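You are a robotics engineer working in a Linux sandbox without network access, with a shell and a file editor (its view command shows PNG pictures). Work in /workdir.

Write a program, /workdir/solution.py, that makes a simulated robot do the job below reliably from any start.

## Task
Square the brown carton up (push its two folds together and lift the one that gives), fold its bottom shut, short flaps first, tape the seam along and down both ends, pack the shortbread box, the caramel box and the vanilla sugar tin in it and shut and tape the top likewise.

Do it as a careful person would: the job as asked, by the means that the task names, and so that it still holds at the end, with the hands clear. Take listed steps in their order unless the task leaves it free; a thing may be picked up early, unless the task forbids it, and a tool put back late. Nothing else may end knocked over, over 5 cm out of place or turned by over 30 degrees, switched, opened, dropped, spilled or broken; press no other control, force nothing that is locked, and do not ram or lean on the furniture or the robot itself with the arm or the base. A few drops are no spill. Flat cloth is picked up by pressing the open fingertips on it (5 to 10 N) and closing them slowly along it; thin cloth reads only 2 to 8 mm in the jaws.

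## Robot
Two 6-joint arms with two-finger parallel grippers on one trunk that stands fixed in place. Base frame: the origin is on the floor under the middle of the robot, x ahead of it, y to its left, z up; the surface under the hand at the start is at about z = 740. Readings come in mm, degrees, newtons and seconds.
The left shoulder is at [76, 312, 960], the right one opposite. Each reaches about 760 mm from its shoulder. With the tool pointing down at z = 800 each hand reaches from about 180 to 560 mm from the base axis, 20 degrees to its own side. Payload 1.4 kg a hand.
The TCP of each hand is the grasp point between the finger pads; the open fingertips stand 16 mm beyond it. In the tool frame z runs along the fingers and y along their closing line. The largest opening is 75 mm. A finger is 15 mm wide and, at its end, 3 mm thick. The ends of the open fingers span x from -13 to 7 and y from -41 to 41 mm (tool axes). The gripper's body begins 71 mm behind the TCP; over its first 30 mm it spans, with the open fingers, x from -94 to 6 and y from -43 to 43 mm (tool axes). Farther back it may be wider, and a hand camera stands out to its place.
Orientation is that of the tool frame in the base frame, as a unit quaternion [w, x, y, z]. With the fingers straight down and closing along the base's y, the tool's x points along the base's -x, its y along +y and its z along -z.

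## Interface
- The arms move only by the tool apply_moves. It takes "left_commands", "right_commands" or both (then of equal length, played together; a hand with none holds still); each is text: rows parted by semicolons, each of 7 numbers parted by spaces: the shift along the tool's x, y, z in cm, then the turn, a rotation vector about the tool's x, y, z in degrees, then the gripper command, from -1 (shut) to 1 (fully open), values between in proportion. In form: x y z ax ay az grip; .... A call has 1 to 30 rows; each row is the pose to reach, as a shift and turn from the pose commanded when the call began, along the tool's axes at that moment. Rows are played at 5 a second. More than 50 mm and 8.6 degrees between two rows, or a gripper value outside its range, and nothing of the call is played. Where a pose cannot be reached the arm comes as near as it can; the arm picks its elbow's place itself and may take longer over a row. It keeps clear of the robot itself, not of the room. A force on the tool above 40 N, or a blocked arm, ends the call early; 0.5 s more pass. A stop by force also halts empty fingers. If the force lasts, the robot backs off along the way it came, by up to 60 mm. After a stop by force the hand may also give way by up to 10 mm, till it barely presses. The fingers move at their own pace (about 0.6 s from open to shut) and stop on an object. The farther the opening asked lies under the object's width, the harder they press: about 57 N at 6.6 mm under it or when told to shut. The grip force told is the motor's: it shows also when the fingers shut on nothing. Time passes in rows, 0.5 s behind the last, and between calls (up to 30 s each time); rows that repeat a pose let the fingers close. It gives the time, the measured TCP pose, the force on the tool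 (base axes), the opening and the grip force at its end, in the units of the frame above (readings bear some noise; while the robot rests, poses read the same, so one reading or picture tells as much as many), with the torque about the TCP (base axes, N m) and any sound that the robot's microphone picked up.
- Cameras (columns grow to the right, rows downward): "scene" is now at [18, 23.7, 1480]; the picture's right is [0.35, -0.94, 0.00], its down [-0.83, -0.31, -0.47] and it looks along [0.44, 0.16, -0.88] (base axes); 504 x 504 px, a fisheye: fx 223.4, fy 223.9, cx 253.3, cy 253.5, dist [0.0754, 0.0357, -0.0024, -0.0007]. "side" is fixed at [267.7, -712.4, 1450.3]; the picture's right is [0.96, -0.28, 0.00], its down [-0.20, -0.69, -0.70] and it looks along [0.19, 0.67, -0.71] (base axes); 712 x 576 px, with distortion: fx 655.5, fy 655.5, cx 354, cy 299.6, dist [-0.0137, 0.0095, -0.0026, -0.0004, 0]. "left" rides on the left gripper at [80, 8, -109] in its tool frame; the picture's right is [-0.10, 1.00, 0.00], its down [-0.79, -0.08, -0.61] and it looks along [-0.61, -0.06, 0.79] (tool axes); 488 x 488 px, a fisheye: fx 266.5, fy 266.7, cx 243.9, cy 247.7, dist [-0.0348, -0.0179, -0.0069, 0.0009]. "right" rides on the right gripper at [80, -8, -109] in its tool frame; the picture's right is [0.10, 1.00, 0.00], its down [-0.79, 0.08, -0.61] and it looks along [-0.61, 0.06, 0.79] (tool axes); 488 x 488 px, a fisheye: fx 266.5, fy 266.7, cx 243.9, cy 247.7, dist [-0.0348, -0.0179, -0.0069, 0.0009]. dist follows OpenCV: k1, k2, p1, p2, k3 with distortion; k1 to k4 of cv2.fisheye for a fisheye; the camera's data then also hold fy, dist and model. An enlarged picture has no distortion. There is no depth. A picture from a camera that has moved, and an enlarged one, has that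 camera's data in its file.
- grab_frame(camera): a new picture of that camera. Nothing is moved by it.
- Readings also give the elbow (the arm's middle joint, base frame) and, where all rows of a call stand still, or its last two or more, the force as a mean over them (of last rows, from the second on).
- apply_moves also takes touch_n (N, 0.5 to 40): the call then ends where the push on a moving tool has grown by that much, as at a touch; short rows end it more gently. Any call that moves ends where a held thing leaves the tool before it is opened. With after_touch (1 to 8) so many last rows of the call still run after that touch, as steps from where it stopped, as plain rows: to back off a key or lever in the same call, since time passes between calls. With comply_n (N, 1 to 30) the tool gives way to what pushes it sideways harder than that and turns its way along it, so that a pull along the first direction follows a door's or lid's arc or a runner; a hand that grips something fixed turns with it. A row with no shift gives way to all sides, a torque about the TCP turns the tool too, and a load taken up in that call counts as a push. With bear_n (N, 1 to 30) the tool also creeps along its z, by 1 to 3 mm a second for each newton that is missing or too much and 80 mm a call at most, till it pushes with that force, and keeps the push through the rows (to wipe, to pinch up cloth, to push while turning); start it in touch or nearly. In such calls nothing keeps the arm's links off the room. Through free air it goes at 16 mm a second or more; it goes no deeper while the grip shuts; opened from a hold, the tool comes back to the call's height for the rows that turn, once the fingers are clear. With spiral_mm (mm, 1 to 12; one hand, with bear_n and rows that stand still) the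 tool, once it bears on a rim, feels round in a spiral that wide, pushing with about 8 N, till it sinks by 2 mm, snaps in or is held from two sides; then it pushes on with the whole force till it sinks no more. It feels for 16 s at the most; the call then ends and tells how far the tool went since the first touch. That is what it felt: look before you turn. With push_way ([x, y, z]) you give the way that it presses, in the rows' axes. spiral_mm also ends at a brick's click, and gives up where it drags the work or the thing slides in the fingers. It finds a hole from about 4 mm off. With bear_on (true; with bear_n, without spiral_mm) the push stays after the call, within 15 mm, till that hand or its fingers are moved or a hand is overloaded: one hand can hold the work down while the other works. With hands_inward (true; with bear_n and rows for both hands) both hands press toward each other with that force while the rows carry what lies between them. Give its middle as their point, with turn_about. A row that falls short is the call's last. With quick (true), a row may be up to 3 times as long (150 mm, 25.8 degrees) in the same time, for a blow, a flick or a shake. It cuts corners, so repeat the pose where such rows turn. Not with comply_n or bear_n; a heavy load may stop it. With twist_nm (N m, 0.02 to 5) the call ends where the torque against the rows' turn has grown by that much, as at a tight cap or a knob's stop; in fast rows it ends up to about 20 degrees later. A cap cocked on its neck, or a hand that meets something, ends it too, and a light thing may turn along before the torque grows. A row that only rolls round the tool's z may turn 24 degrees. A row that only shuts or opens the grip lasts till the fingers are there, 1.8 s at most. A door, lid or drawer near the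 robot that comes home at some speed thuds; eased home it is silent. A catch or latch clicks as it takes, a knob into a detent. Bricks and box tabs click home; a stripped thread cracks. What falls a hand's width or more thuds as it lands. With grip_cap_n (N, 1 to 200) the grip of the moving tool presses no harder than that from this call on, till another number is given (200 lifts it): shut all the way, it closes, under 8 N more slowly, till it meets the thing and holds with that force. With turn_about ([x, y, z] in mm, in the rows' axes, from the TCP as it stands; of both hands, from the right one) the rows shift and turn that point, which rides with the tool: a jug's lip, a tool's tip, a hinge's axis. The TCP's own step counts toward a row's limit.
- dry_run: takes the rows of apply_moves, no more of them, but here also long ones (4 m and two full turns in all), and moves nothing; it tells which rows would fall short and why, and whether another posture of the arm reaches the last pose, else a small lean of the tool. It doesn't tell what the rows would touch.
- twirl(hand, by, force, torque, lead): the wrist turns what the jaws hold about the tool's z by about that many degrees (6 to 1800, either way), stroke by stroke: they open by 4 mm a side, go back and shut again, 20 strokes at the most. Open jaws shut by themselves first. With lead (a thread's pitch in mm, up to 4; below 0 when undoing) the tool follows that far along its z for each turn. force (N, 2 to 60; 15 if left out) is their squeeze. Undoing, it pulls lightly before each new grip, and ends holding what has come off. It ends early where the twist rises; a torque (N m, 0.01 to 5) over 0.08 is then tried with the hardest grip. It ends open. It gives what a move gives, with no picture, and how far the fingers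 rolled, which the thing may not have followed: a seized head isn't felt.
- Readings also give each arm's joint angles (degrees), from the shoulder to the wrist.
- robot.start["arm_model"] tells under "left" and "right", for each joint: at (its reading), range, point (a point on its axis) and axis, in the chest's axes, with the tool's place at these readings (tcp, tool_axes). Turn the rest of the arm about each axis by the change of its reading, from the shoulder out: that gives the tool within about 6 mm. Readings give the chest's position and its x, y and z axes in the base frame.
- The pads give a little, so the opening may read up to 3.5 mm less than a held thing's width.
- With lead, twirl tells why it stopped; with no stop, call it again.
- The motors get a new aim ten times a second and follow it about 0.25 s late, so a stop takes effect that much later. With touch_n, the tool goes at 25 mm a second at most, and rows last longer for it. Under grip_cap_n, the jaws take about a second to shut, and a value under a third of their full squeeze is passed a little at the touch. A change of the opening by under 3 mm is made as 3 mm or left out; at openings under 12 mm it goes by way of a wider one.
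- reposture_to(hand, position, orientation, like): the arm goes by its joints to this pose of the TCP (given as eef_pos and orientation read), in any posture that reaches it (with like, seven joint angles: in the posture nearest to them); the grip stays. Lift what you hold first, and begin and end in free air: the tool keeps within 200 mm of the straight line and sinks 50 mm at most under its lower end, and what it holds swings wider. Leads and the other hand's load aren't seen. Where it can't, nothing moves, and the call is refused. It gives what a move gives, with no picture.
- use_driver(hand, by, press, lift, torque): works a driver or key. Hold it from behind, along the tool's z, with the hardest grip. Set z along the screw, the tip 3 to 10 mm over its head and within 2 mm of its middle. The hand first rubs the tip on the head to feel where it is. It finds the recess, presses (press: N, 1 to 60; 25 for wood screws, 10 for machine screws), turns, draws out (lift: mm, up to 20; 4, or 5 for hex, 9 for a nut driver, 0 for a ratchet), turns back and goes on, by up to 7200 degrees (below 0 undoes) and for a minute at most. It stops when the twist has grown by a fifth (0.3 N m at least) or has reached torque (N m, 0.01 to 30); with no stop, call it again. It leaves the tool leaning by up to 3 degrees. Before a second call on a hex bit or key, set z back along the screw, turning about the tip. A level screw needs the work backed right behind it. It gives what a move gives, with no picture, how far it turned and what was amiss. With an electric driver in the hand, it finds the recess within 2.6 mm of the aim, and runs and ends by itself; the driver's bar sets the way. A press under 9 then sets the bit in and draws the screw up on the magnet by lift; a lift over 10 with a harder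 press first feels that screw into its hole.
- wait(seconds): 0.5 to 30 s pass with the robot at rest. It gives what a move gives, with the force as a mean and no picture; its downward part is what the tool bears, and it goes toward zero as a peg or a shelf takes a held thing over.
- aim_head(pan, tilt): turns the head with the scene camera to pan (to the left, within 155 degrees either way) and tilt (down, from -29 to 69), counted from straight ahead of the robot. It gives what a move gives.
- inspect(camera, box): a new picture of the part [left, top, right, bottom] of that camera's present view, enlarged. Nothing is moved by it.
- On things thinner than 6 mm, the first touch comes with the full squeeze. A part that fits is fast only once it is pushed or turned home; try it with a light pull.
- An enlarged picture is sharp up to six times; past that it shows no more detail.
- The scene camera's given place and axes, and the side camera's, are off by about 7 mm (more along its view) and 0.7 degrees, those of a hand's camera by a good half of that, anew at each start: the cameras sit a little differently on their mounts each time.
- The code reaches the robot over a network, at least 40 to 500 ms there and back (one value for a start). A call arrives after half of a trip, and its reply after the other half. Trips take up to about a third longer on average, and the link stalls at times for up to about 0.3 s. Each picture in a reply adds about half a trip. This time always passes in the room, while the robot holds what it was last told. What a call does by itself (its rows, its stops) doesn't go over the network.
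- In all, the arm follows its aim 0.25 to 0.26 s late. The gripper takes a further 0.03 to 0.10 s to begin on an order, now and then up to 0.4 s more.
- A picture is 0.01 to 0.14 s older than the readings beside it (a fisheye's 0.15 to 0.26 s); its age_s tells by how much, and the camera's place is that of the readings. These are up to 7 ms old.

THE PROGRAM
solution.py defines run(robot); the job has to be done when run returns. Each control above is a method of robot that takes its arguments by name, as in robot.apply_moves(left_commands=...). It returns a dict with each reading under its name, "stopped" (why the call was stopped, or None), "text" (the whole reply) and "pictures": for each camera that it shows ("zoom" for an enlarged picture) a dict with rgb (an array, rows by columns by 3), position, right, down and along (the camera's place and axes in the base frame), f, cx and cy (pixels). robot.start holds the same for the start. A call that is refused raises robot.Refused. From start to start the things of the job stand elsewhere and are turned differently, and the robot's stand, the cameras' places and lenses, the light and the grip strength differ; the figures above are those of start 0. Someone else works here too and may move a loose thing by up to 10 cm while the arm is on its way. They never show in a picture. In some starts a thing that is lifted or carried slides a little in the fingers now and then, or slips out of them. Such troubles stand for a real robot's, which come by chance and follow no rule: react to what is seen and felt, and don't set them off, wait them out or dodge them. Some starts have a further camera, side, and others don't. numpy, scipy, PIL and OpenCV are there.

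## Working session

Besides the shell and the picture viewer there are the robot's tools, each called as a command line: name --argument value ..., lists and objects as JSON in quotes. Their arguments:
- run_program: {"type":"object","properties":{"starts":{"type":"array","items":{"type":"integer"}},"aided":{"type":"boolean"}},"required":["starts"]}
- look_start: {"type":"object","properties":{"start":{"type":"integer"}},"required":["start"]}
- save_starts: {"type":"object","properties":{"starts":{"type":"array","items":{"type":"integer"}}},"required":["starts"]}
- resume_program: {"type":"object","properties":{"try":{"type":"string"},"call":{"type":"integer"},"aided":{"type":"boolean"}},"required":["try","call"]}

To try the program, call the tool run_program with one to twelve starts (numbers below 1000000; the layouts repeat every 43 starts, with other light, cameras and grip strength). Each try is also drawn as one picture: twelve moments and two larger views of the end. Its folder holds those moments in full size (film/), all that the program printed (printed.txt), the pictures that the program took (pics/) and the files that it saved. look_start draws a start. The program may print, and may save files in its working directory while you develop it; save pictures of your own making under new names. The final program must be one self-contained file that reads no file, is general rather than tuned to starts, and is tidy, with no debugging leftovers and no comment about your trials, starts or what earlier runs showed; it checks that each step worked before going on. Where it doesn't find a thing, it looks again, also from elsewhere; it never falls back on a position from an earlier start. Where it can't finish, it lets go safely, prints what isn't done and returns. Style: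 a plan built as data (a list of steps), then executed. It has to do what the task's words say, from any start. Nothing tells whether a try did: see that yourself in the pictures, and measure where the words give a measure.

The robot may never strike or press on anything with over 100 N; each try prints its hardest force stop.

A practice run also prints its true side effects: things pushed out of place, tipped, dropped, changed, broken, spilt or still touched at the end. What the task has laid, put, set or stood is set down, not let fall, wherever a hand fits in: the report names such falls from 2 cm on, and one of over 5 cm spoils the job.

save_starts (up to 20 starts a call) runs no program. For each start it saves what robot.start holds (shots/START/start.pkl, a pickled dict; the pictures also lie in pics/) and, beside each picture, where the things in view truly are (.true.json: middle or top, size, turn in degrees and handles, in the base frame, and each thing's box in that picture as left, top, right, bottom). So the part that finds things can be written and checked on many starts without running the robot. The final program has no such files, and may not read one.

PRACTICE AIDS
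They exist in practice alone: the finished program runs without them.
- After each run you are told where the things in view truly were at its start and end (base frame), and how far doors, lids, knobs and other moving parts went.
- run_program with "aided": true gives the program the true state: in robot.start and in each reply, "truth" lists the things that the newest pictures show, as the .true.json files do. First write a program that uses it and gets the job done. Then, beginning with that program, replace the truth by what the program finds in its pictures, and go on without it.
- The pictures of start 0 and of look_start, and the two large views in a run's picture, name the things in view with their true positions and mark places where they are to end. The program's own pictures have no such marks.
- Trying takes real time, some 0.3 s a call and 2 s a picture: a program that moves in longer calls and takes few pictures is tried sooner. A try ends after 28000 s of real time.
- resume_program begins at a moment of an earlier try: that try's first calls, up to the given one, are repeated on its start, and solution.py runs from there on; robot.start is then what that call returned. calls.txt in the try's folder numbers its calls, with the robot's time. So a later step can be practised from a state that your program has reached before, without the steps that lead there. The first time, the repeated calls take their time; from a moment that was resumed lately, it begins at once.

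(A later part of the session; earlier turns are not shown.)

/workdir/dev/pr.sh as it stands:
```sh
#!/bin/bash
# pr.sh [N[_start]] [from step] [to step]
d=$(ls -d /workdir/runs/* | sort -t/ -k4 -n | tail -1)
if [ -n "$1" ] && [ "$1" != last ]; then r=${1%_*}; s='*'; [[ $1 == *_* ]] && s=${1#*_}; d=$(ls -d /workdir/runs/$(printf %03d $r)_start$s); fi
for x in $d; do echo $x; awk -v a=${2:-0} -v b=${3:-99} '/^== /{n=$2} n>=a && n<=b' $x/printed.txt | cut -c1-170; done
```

run_program --starts '[0,2]' --aided true

```text
start 0: the program ran to its end; ended at 1157 s after 400 calls; force stops 0; side effects: none; picture: runs/092_start0/film.png
truly, at the start (base frame, mm): brown carton middle [430.0, -99.0, 742.0], turned -92.0 degrees; shortbread box middle [607.0, 149.0, 769.0], turned 58.0 degrees; brown carton inside top [385.0, -97.0, 818.0], turned -92.0 degrees; caramel box middle [517.0, 203.0, 766.0], turned 62.0 degrees; vanilla sugar tin middle [431.0, 266.0, 768.0], turned 66.0 degrees; brown carton front bottom flap middle [341.0, -95.0, 742.0], turned to 0.0 degrees (shut 90.0, open 0.0); brown carton left bottom flap middle [346.0, -60.0, 748.0], turned to 0.0 degrees (shut 90.0, open 0.0); brown carton back bottom flap middle [334.0, -245.0, 751.0], turned to 0.0 degrees (shut 90.0, open 0.0); brown carton left wall middle [431.0, -64.0, 748.0], turned to 2.0 degrees (shut 90.0, open 0.0); brown carton right bottom flap middle [337.0, -280.0, 744.0], turned to -0.0 degrees (shut 90.0, open 0.0); brown carton back wall middle [423.0, -249.0, 751.0], turned to 178.0 degrees (shut 90.0, open 0.0); brown carton right wall middle [421.0, -284.0, 744.0], turned to 2.0 degrees (shut 90.0, open 0.0); brown carton left top flap middle [516.0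, -67.0, 748.0], turned to 0.0 degrees (shut 90.0, open 0.0); brown carton front top flap middle [518.0, -103.0, 742.0], turned to 0.0 degrees (shut 90.0, open 0.0); brown carton back top flap middle [512.0, -252.0, 751.0], turned to 0.0 degrees (shut 90.0, open 0.0); brown carton right top flap middle [506.0, -287.0, 744.0], turned to -0.0 degrees (shut 90.0, open 0.0)
truly, at the end (base frame, mm): brown carton middle [294.0, -95.0, 866.0], turned -50.0 degrees; shortbread box middle [607.0, 149.0, 769.0], turned 58.0 degrees; brown carton inside top [352.0, -45.0, 911.0], turned -50.0 degrees; caramel box middle [517.0, 203.0, 766.0], turned 62.0 degrees; vanilla sugar tin middle [431.0, 266.0, 768.0], turned 66.0 degrees; red tape gun middle [457.0, -572.0, 778.0], turned 22.0 degrees; tape board middle [497.0, -571.0, 744.0], turned -102.0 degrees
truly, parts that move: brown carton front bottom flap turns from 90 (shut) to 0 (open) degrees: 0 at the start, -1.5 to 66.2 on the way, 26.9 at the end; brown carton left bottom flap turns from 90 (shut) to 0 (open) degrees: 0 at the start, 0 to 141.1 on the way, 86.1 at the end; brown carton back bottom flap turns from 90 (shut) to 0 (open) degrees: 0 at the start, -30.5 to 57.4 on the way, 21.6 at the end; brown carton left wall turns from 90 (shut) to 0 (open) degrees: 2 at the start, 2 to 133.2 on the way, 88.8 at the end; brown carton right bottom flap turns from 90 (shut) to 0 (open) degrees: -0 at the start, -0 to 134.2 on the way, 85.2 at the end; brown carton back wall turns from 90 (shut) to 0 (open) degrees: 178 at the start, 46.8 to 178 on the way, 91.2 at the end; brown carton right wall turns from 90 (shut) to 0 (open) degrees: 2 at the start, 2 to 133.2 on the way, 88.8 at the end; brown carton left top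 flap turns from 90 (shut) to 0 (open) degrees: 0 at the start, -0.1 to 0 on the way, -0.1 at the end
om along and down both ends [2] call 294 t 842 cpu 164
  plan taping ('-28', None)
  plan sealing_place [450.0 -150.0 916.5 | x -0.64 0.77 0.00]
  plan clamping ('10', {'right': (30, 35, 75), 'left': (0, 45, 15)})
  see carton (352 -41 131) sc 0.27 sk90  err (-0.1 2.2 0.6)
  see carton (447 -147 129) sc 0.33 sk90  err (-0.9 2.4 0.0)
  plan taping ('12', (15, (50, 0), (180, 72, -55)))
  plan taping ('12', (15, (50, 0), (180, 72, -55)))
  see tape gun (457 -568 24) sc 0.62  err (-0.9 -0.3 0.0)
  plan parking ('11', ([457.1 -568.3 778.0 | x 0.92 0.40 0.00],))
  see tape gun (458 -569 23) sc 0.68  err (-0.3 -1.1 -0.5)
  plan taping ('12', (15, (50, 0), (180, 72, -55)))
  see carton (447 -147 129) sc 0.33 sk90  err (-0.9 2.4 0.0)
hold    L(362 -45 854) F(0 0 1) o24.4
    grip 0.67 moved (4 1)
   roll (-123, -5, 105, 5, 0)  roller(-39 20 5) slant 120 F(0 -0 -4)
   roll (-123, -5, 105, 7, 0)  roller(-9 29 17) slant 125 F(0 -0 -5)
   roll (-123, -5, 105, 9, 0)  roller(20 39 31) slant 131 F(1 -0 -5)
TROUBLE the tape does not stick to the right end @ ['tape', 'start_tape']
 <> c(290 -95 866) y-51 t90 bb=21 fb=27 lb=85 rb=83 lw=90 
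    grip 0.70 moved (2 6)
  see carton (354 -43 131) sc 0.31 (retry 0.13) sk90  err (-1.2 2.3 -0.1)
== 9 tape the bottom along and down both ends [3] call 347 t 998 cpu 187
  plan taping ('-26', None)
  plan sealing_place [450.0 -150.0 916.5 | x -0.64 0.77 0.00]
  plan clamping ('10', {'right': (30, 35, 75), 'left': (0, 45, 15)})
  see carton (354 -43 131) sc 0.26 sk90  err (-1.2 1.7 0.8)
  see carton (448 -148 130) sc 0.32 sk90  err (-0.7 1.2 0.2)
  plan taping ('11', (15, (50, 0), (0, 60, -55)))
  plan taping ('11', (15, (50, 0), (0, 60, -55)))
  see tape gun (457 -570 23) sc 0.62  err (-0.9 0.1 0.6)
  plan parking ('11', ([457.1 -569.9 778.0 | x 0.92 0.39 0.00],))
  see tape gun (457 -570 22) sc 0.67  err (-0.9 -0.5 -0.2)
  plan taping ('11', (15, (50, 0), (0, 60, -55)))
  see carton (448 -148 130) sc 0.31 sk90  err (-1.3 1.8 0.2)
hold    L(365 -50 858) F(1 -1 3) o24.2
    grip 0.69 moved (3 0)
   roll (-123, -5, 105, 5, 0)  roller(-39 19 6) slant 120 F(-1 -0 -5)
   roll (-123, -5, 105, 7, 0)  roller(-9 27 17) slant 125 F(-0 -1 -5)
   roll (-123, -5, 105, 9, 0)  roller(19 37 33) slant 131 F(-3 -1 -3)
TROUBLE the tape does not stick to the right end @ ['tape', 'start_tape']
 <> c(290 -94 866) y-51 t90 bb=22 fb=27 lb=86 rb=85 lw=89 
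    grip 0.71 moved (0 0)
  see carton (353 -45 131) sc 0.30 (retry 0.14) sk90  err (-0.5 1.3 0.4)
GAVE UP

start 2: the program ran to its end; ended at 707 s after 264 calls; force stops 0; side effects: none; picture: runs/092_start2/film.png
truly, at the start (base frame, mm): brown carton middle [352.0, -149.0, 742.0], turned -92.0 degrees; shortbread box middle [535.0, 68.0, 769.0], turned 85.0 degrees; brown carton inside top [307.0, -147.0, 818.0], turned -92.0 degrees; caramel box middle [430.0, 73.0, 766.0], turned 90.0 degrees; vanilla sugar tin middle [325.0, 89.0, 768.0], turned 94.0 degrees; brown carton left bottom flap middle [268.0, -110.0, 748.0], turned to 0.0 degrees (shut 90.0, open 0.0); brown carton front bottom flap middle [263.0, -145.0, 742.0], turned to 0.0 degrees (shut 90.0, open 0.0); brown carton left wall middle [353.0, -114.0, 748.0], turned to 2.0 degrees (shut 90.0, open 0.0); brown carton back bottom flap middle [257.0, -295.0, 751.0], turned to 0.0 degrees (shut 90.0, open 0.0); brown carton back wall middle [345.0, -299.0, 751.0], turned to 178.0 degrees (shut 90.0, open 0.0); brown carton left top flap middle [438.0, -117.0, 748.0], turned to 0.0 degrees (shut 90.0, open 0.0); brown carton front top flap middle [441.0, -153.0, 742.0], turned to 0.0 degrees (shut 90.0, open 0.0); brown carton back top flap middle [434.0, -302.0, 751.0], turned to 0.0 degrees (shut 90.0, open 0.0); sweets board middle [430.0, 73.0, 744.0], turned 90.0 degrees; red tape gun middle [343.0, -512.0, 778.0], turned 4.0 degrees
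truly, at the end (base frame, mm): brown carton middle [436.0, -126.0, 742.0], turned -95.0 degrees; shortbread box middle [543.0, 81.0, 769.0], turned 83.0 degrees; brown carton inside top [391.0, -122.0, 819.0], turned -95.0 degrees; caramel box middle [439.0, 92.0, 766.0], turned 87.0 degrees; vanilla sugar tin middle [334.0, 112.0, 768.0], turned 91.0 degrees; red tape gun middle [343.0, -512.0, 778.0], turned 4.0 degrees; tape board middle [355.0, -514.0, 744.0], turned -91.0 degrees; brown carton right bottom flap middle [335.0, -303.0, 744.0], turned to -0.1 degrees (shut 90.0, open 0.0); brown carton back bottom flap middle [335.0, -268.0, 751.0], turned to 0.5 degrees (shut 90.0, open 0.0); brown carton right wall middle [420.0, -311.0, 744.0], turned to 2.0 degrees (shut 90.0, open 0.0); brown carton back wall middle [423.0, -276.0, 751.0], turned to 178.0 degrees (shut 90.0, open 0.0)
truly, parts that move: brown carton left bottom flap turns from 90 (shut) to 0 (open) degrees: 0 at the start, 0 to 0.4 on the way, 0.3 at the end; brown carton front bottom flap turns from 90 (shut) to 0 (open) degrees: 0 at the start, 0 to 0.1 on the way, 0.1 at the end; brown carton left wall turns from 90 (shut) to 0 (open) degrees: 2 at the start, 2 to 2.2 on the way, 2 at the end; brown carton back bottom flap turns from 90 (shut) to 0 (open) degrees: 0 at the start, 0 to 0.6 on the way, 0.5 at the end; brown carton back wall turns from 90 (shut) to 0 (open) degrees: 178 at the start, 177.8 to 178 on the way, 178 at the end; brown carton left top flap turns from 90 (shut) to 0 (open) degrees: 0 at the start, 0 to 0.4 on the way, 0.3 at the end; brown carton front top flap turns from 90 (shut) to 0 (open) degrees: 0 at the start, 0 to 0.1 on the way, 0.1 at the end; brown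 carton back top flap turns from 90 (shut) to 0 (open) degrees: 0 at the start, 0 to 0.5 on the way, 0.4 at the end
 5) (-1 -15 -1)
   sq 4 (-35 103 3) (-26 -262 15) (-1 17 6) (-0 -21 -0)
   sq 5 (-34 105 3) (-25 -259 20) (-2 19 4) (-0 -22 0)
   sq 6 (-34 105 3) (-23 -259 38) (-0 17 3) (-1 -19 1)
  see carton (407 -125 -3) sc 0.64 sk2 lying err (-2.6 -0.0 0.6)
TROUBLE the carton has stayed flat @ ['squeeze']
 <> c(410 -125 742) y-94 t0 lw=2 
  see carton (407 -126 -3) sc 0.64 sk2 lying err (-3.2 -0.6 0.7)
== 2 push the carton's folds together [2] call 162 t 387 cpu 91
  see carton (410 -126 -4) sc 0.68 sk2 lying err (-0.5 -0.6 0.1)
  see carton (408 -131 -3) sc 0.65 sk2 lying err (-3.4 -0.5 0.3)
  see carton (408 -131 -3) sc 0.68 sk2 lying err (-3.4 -0.5 0.3)
  see carton (408 -130 -3) sc 0.65 sk2 lying err (-3.4 -0.3 0.3)
  see carton (408 -131 -3) sc 0.67 sk2 lying err (-3.4 -0.9 0.3)
  see carton (408 -131 -3) sc 0.65 sk2 lying err (-3.4 -0.6 0.3)
  see carton (408 -131 -3) sc 0.63 sk2 lying err (-3.4 -0.6 0.3)
   plant left 8 747.7 740.5
   plant right 8 747.9 740.4
   sq 1 (-36 107 1) (-35 -266 0) (-2 4 4) (-6 -4 14)
   sq 2 (-37 105 2) (-34 -265 0) (-2 10 5) (-3 -8 6)
   sq 3 (-36 103 3) (-29 -262 7) (-2 14 6) (-2 -14 0)
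   sq 4 (-37 102 3) (-25 -260 14) (-2 20 6) (-0 -19 -1)
   sq 5 (-34 105 4) (-26 -256 20) (-1 19 6) (0 -22 1)
   sq 6 (-34 105 3) (-22 -255 41) (-2 18 6) (0 -18 1)
  see carton (429 -122 -6) sc 0.64 sk2 lying err (-2.4 0.2 0.1)
TROUBLE the carton has stayed flat @ ['squeeze']
 <> c(431 -122 742) y-96 t0 lw=2 
  see carton (428 -122 -6) sc 0.63 sk2 lying err (-2.7 -0.4 0.2)
== 2 push the carton's folds together [3] call 217 t 560 cpu 129
  see carton (430 -122 -6) sc 0.67 sk2 lying err (-0.8 -0.4 -0.2)
  see carton (423 -125 -2) sc 0.66 sk2 lying err (-1.5 -0.4 0.5)
  see carton (423 -125 -2) sc 0.69 sk2 lying err (-1.5 -0.4 0.5)
  see carton (411 -134 -1) sc 0.64 sk2 lying err (-2.9 0.0 0.5)
  see carton (411 -135 -1) sc 0.64 sk2 lying err (-2.9 -0.8 0.5)
   plant left 8 747.2 740.2
   plant right 8 747.4 740.0
   sq 1 (-36 106 1) (-35 -268 -0) (-4 7 8) (-5 -4 11)
   sq 2 (-36 104 3) (-33 -266 0) (-2 9 6) (-2 -10 4)
   sq 3 (-36 103 4) (-28 -263 8) (1 15 5) (-0 -15 -0)
   sq 4 (-36 102 4) (-26 -260 14) (-1 20 4) (-0 -20 0)
   sq 5 (-35 103 4) (-25 -258 21) (-2 21 4) (1 -22 0)
   sq 6 (-34 105 4) (-25 -256 37) (-2 18 4) (-1 -18 1)
  see carton (432 -127 -4) sc 0.64 sk2 lying err (-3.7 -0.6 0.6)
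TROUBLE the carton has stayed flat @ ['squeeze']
 <> c(436 -126 742) y-95 t0 lw=2 
  see carton (432 -127 -4) sc 0.65 sk2 lying err (-3.7 -0.6 0.6)
GAVE UP
```

```bash
cd /workdir/dev; ./pr.sh 92_0 0 9 | head -95
```

```text
/workdir/runs/092_start0
== 0 calibrate the arms and cameras [0] call 0 t 0 cpu 0
== 1 find the things [0] call 71 t 142 cpu 44
  goods short [np.float64(0.69)] (607 150 769 57) (607 149 769 58)
  goods caram [np.float64(0.68)] (516 204 766 62) (517 203 766 62)
  goods vanil [np.float64(0.44)] (431 269 768 66) (431 266 768 66)
  see tape gun (487 -567 -7) sc 0.66  err (1.2 0.0 -0.2)
  see goods boa (515 203 61) sc 0.62  
  see gun board (497 -573 -12) sc 0.79  
  see carton (430 -101 -3) sc 0.51 sk2 lying err (0.4 -1.8 -0.5)
== 2 push the carton's folds together [0] call 84 t 153 cpu 52
  see carton (428 -101 -2) sc 0.47 sk2 lying err (-2.3 -1.8 0.1)
   plant left 8 743.0 736.2
   plant right 8 744.8 737.4
   sq 1 (-2 108 0) (-6 -266 0) (-3 3 3) (0 -4 5)
   sq 2 (-3 107 1) (-6 -264 1) (-1 10 6) (0 -11 1)
   sq 3 (-3 104 2) (-5 -262 7) (-1 13 5) (-1 -14 -1)
   sq 4 (-1 106 3) (-2 -257 14) (2 16 5) (-0 -18 3)
   sq 5 (-1 106 3) (-2 -256 20) (-2 16 3) (1 -20 -0)
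   sq 6 (-1 106 3) (-1 -252 39) (0 19 6) (-1 -18 2)
  see carton (434 -99 -4) sc 0.48 sk42 lying err (-1.1 2.2 0.2)
== 3 square the carton up [0] call 106 t 215 cpu 60
  plan overturning ('13', (65, 0, 15))
  see carton (434 -98 -4) sc 0.45 sk42 lying err (-1.1 2.8 0.2)
  see carton (433 -159 -4) sc 0.52 sk90 lying err (-0.8 2.2 -0.1)
== 4 stand it bottom up [0] call 117 t 265 cpu 69
  plan sealing_place [450.0 -150.0 916.5 | x -0.64 0.77 0.00]
  plan raising ('12', ([450.0 -150.0 916.5 | x -0.64 0.77 0.00], 'left', (1, -50, 20.0), 40, 0))
  see carton (433 -160 -4) sc 0.45 sk90 lying err (-1.4 1.4 0.1)
  see carton (446 -144 131) sc 0.36 sk82  err (0.2 3.2 0.4)
   flaps (0, -2, 0, -8) 82
== 5 fold the bottom's left short flap [0] call 127 t 297 cpu 75
  plan folding ('15', ('right', 0, -15, 22))
  plan folding ('15', ('right', 0, -15, 22))
  see carton (446 -144 131) sc 0.32 sk82  err (0.9 3.2 0.4)
  see carton (435 -129 131) sc 0.40 sk86  err (-1.1 0.6 0.7)
   rest 87 86.0
 <> c(376 -178 866) y-49 t90 bb=-8 lb=85 lw=87 
== 6 fold the bottom's right short flap [0] call 136 t 343 cpu 79
  plan folding ('14', ('right', -15, 15, 22))
  plan folding ('14', ('right', -15, 15, 22))
  see carton (436 -130 131) sc 0.36 sk86  err (0.2 0.0 0.7)
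  see carton (449 -144 130) sc 0.41 sk88  err (1.6 0.4 0.2)
   rest 84 88.0
 <> c(386 -191 866) y-50 t90 bb=-8 lb=85 rb=81 lw=87 
== 7 fold the bottom's near long flap [0] call 145 t 392 cpu 84
  plan folding ('15', ('left', 0, 45, 22))
  plan folding ('15', ('left', 0, 45, 22))
  see carton (448 -143 130) sc 0.39 sk88  err (1.0 1.0 0.2)
  see carton (494 -108 137) sc 0.35 (retry 0.14) sk88  err (-0.7 1.0 0.4)
   rest 24 88.0
 <> c(440 -163 866) y-43 t90 bb=-9 fb=26 lb=88 rb=81 lw=87 
  plan folding ('15', ('left', 0, 45, 22))
  plan folding ('15', ('left', 0, 45, 22))
  see carton (495 -109 137) sc 0.32 sk88  err (0.7 0.4 0.2)
  see carton (516 -90 133) sc 0.30 sk90  err (-1.3 1.5 1.4)
   rest 36 90
 <> c(461 -144 866) y-49 t90 bb=-9 fb=35 lb=85 rb=88 lw=92 
== 8 fold the bottom's far long flap [0] call 164 t 463 cpu 100
  plan folding ('15', ('right', 60, 0, 22))
  plan folding ('15', ('right', 75, 0, 22))
  see carton (517 -91 131) sc 0.32 sk90  err (-0.1 0.3 0.0)
  see carton (486 -115 132) sc 0.32 (retry 0.14) sk90  err (-0.5 1.4 0.9)
   rest 108 90
 <> c(428 -167 866) y-48 t90 bb=29 fb=34 lb=85 rb=86 lw=90 
== 9 tape the bottom along and down both ends [0] call 175 t 501 cpu 108
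  plan taping ('3', (15, (50, 0), (180, 72, -55)))
  plan sealing_place [450.0 -150.0 916.5 | x -0.64 0.77 0.00]
  plan clamping ('10', {'right': (0, 35, 75), 'left': (0, 45, 15)})
  see carton (488 -115 132) sc 0.28 sk90  err (1.6 0.6 0.6)
  see carton (451 -151 130) sc 0.33 sk90  err (1.4 0.7 0.4)
  plan taping ('13', (15, (50, 0), (180, 72, -55)))
  plan taping ('13', (15, (50, 0), (180, 72, -55)))
  see tape gun (486 -566 -6) sc 0.74  err (0.5 1.4 0.4)
  plan parking ('10', ([462.5 -564.9 778.0 | x 0.92 0.40 0.00],))
  see tape gun (493 -568 -7) sc 0.57  err (6.7 -1.3 0.0)
    grip 0.18 moved (19 10)
  see tape gun (456 -566 24) sc 0.64  err (-0.5 -1.2 -0.1)
  plan taping ('13', (15, (50, 0), (180, 72, -55)))
  see carton (450 -150 130) sc 0.30 sk90  err (0.2 1.9 0.6)
hold    L(385 -72 882) F(1 -1 7) o23.5
    grip 0.68 moved (4 0)
   roll (-123, -5, 105, 5, 0)  roller(-93 10 -8) slant 111 F(-3 1 -6)
   roll (-123, -5, 105, 7, 0)  roller(-8 27 17) slant 125 F(-0 -0 -6)
   roll (-123, -5, 105, 9, 0)  roller(18 38 33) slant 131 F(-3 -1 -4)
TROUBLE the tape does not stick to the right end @ ['tape', 'start_tape']
 <> c(292 -97 866) y-52 t90 bb=25 fb=29 lb=85 rb=84 lw=90 
    grip 0.70 moved (0 0)
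  see carton (358 -50 129) sc 0.29 (retry 0.13) sk90  err (-0.5 2.3 -0.1)
== 9 tape the bottom along and down both ends [1] call 241 t 684 cpu 139
  plan taping ('-21', None)
  plan sealing_place [450.0 -150.0 916.5 | x -0.64 0.77 0.00]
  plan clamping ('10', {'right': (30, 35, 75), 'left': (0, 45, 15)})
  see carton (357 -50 129) sc 0.28 sk90  err (-1.1 2.3 0.1)
  see carton (448 -148 130) sc 0.34 sk90  err (-0.8 1.8 -0.2)
```

```bash
cd /workdir/dev; ./pr.sh 92_2 0 9 | head -48
```

```text
/workdir/runs/092_start2
== 0 calibrate the arms and cameras [0] call 0 t 0 cpu 0
== 1 find the things [0] call 71 t 149 cpu 44
  goods short [np.float64(0.79)] (532 68 769 86) (535 68 769 85)
  goods caram [np.float64(0.76)] (428 73 766 -91) (430 73 766 90)
  goods vanil [np.float64(0.55)] (323 89 768 94) (325 89 768 94)
  see tape gun (338 -503 4) sc 0.81  err (-4.6 8.7 0.1)
  see goods boa (428 73 -90) sc 0.71  
  see gun board (350 -508 -0) sc 0.50  
  see carton (349 -149 -2) sc 0.70 sk2 lying err (-3.3 -0.4 0.1)
== 2 push the carton's folds together [0] call 84 t 160 cpu 51
  see carton (349 -149 -2) sc 0.71 sk2 lying err (-2.6 -0.4 -0.2)
  see carton (390 -141 -3) sc 0.64 sk2 lying err (-3.5 -0.1 0.4)
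  see carton (390 -142 -2) sc 0.69 sk2 lying err (-3.5 -0.7 0.6)
  see carton (390 -141 -3) sc 0.65 sk2 lying err (-2.7 -0.7 0.4)
  see carton (390 -141 -3) sc 0.65 sk2 lying err (-2.7 -0.7 0.4)
   plant left 8 739.3 732.5
   plant right 8 739.0 731.4
   sq 1 (-33 110 1) (-37 -266 -0) (-2 5 5) (-5 -5 10)
   sq 2 (-34 108 1) (-36 -264 0) (-2 10 7) (-2 -10 4)
   sq 3 (-35 106 2) (-29 -262 8) (-0 15 7) (-1 -16 0)
   sq 4 (-35 106 2) (-27 -260 15) (-2 16 4) (-0 -19 1)
   sq 5 (-35 106 3) (-25 -260 19) (-1 15 4) (-1 -20 -0)
   sq 6 (-35 106 3) (-19 -258 39) (-2 16 8) (1 -19 2)
  see carton (397 -134 -3) sc 0.65 sk2 lying err (-2.9 0.1 0.2)
TROUBLE the carton has stayed flat @ ['squeeze']
 <> c(400 -134 742) y-93 t0 lw=2 
  see carton (397 -135 -3) sc 0.66 sk2 lying err (-2.9 -0.5 0.2)
== 2 push the carton's folds together [1] call 131 t 307 cpu 78
  see carton (397 -135 -3) sc 0.66 sk2 lying err (-2.9 -0.5 0.2)
   plant left 8 746.5 739.7
   plant right 8 746.9 739.7
   sq 1 (-34 108 1) (-33 -267 0) (-2 3 3) (-4 -5 9)
   sq 2 (-34 107 2) (-31 -266 0) (-0 8 3) (1 -10 -0)
   sq 3 (-35 104 3) (-30 -264 7) (-3 15 5) (-1 -15 -1)
   sq 4 (-35 103 3) (-26 -262 15) (-1 17 6) (-0 -21 -0)
   sq 5 (-34 105 3) (-25 -259 20) (-2 19 4) (-0 -22 0)
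   sq 6 (-34 105 3) (-23 -259 38) (-0 17 3) (-1 -19 1)
  see carton (407 -125 -3) sc 0.64 sk2 lying err (-2.6 -0.0 0.6)
TROUBLE the carton has stayed flat @ ['squeeze']
 <> c(410 -125 742) y-94 t0 lw=2 
  see carton (407 -126 -3) sc 0.64 sk2 lying err (-3.2 -0.6 0.7)
== 2 push the carton's folds together [2] call 162 t 387 cpu 91
  see carton (410 -126 -4) sc 0.68 sk2 lying err (-0.5 -0.6 0.1)
  see carton (408 -131 -3) sc 0.65 sk2 lying err (-3.4 -0.5 0.3)
  see carton (408 -131 -3) sc 0.68 sk2 lying err (-3.4 -0.5 0.3)
  see carton (408 -130 -3) sc 0.65 sk2 lying err (-3.4 -0.3 0.3)
  see carton (408 -131 -3) sc 0.67 sk2 lying err (-3.4 -0.9 0.3)
```

```bash
cd /workdir/dev; ls; wc -l *.py; cat parts.txt; cat mk.sh
```

```text
base.py
bench.py
cache
calib.py
dbg.py
dbg0.py
e.py
job.py
lay.py
lib.py
lint.py
mk.sh
mkworld.py
off.py
old
parts.txt
plan.py
pr.sh
rig.py
see.py
sheet.py
strokes.py
t.py
t2.py
tcal.py
things.py
   313 base.py
   226 bench.py
   179 calib.py
   128 dbg.py
     1 dbg0.py
     2 e.py
   504 job.py
    25 lay.py
    42 lib.py
    13 lint.py
    11 mkworld.py
    28 off.py
   292 plan.py
   221 rig.py
   130 see.py
    22 sheet.py
   323 strokes.py
    19 t.py
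    21 t2.py
    17 tcal.py
    78 things.py
  2595 total
calib.py see.py things.py strokes.py bench.py plan.py job.py
#!/bin/bash
# usage: mk.sh exp.py [run[_start] checkpoint] -> builds ../solution.py from the parts
cd /workdir/dev
cat base.py rig.py $(cat parts.txt 2>/dev/null) dbg.py > ../solution.py
if [ -n "$2" ]; then r=${2%_*}; s='*'; [[ $2 == *_* ]] && s=${2#*_}; d=$(ls -d /workdir/runs/$(printf %03d $r)_start$s); f=$(find $d -name ck_$3.txt | head -1); echo "RESUME = $(cat $f)" >> ../solution.py; echo "try $(basename $d) call $(grep -o "^{'calls':[0-9]*" $f | cut -d: -f2)"; fi
cat $1 >> ../solution.py && python3 lint.py
```

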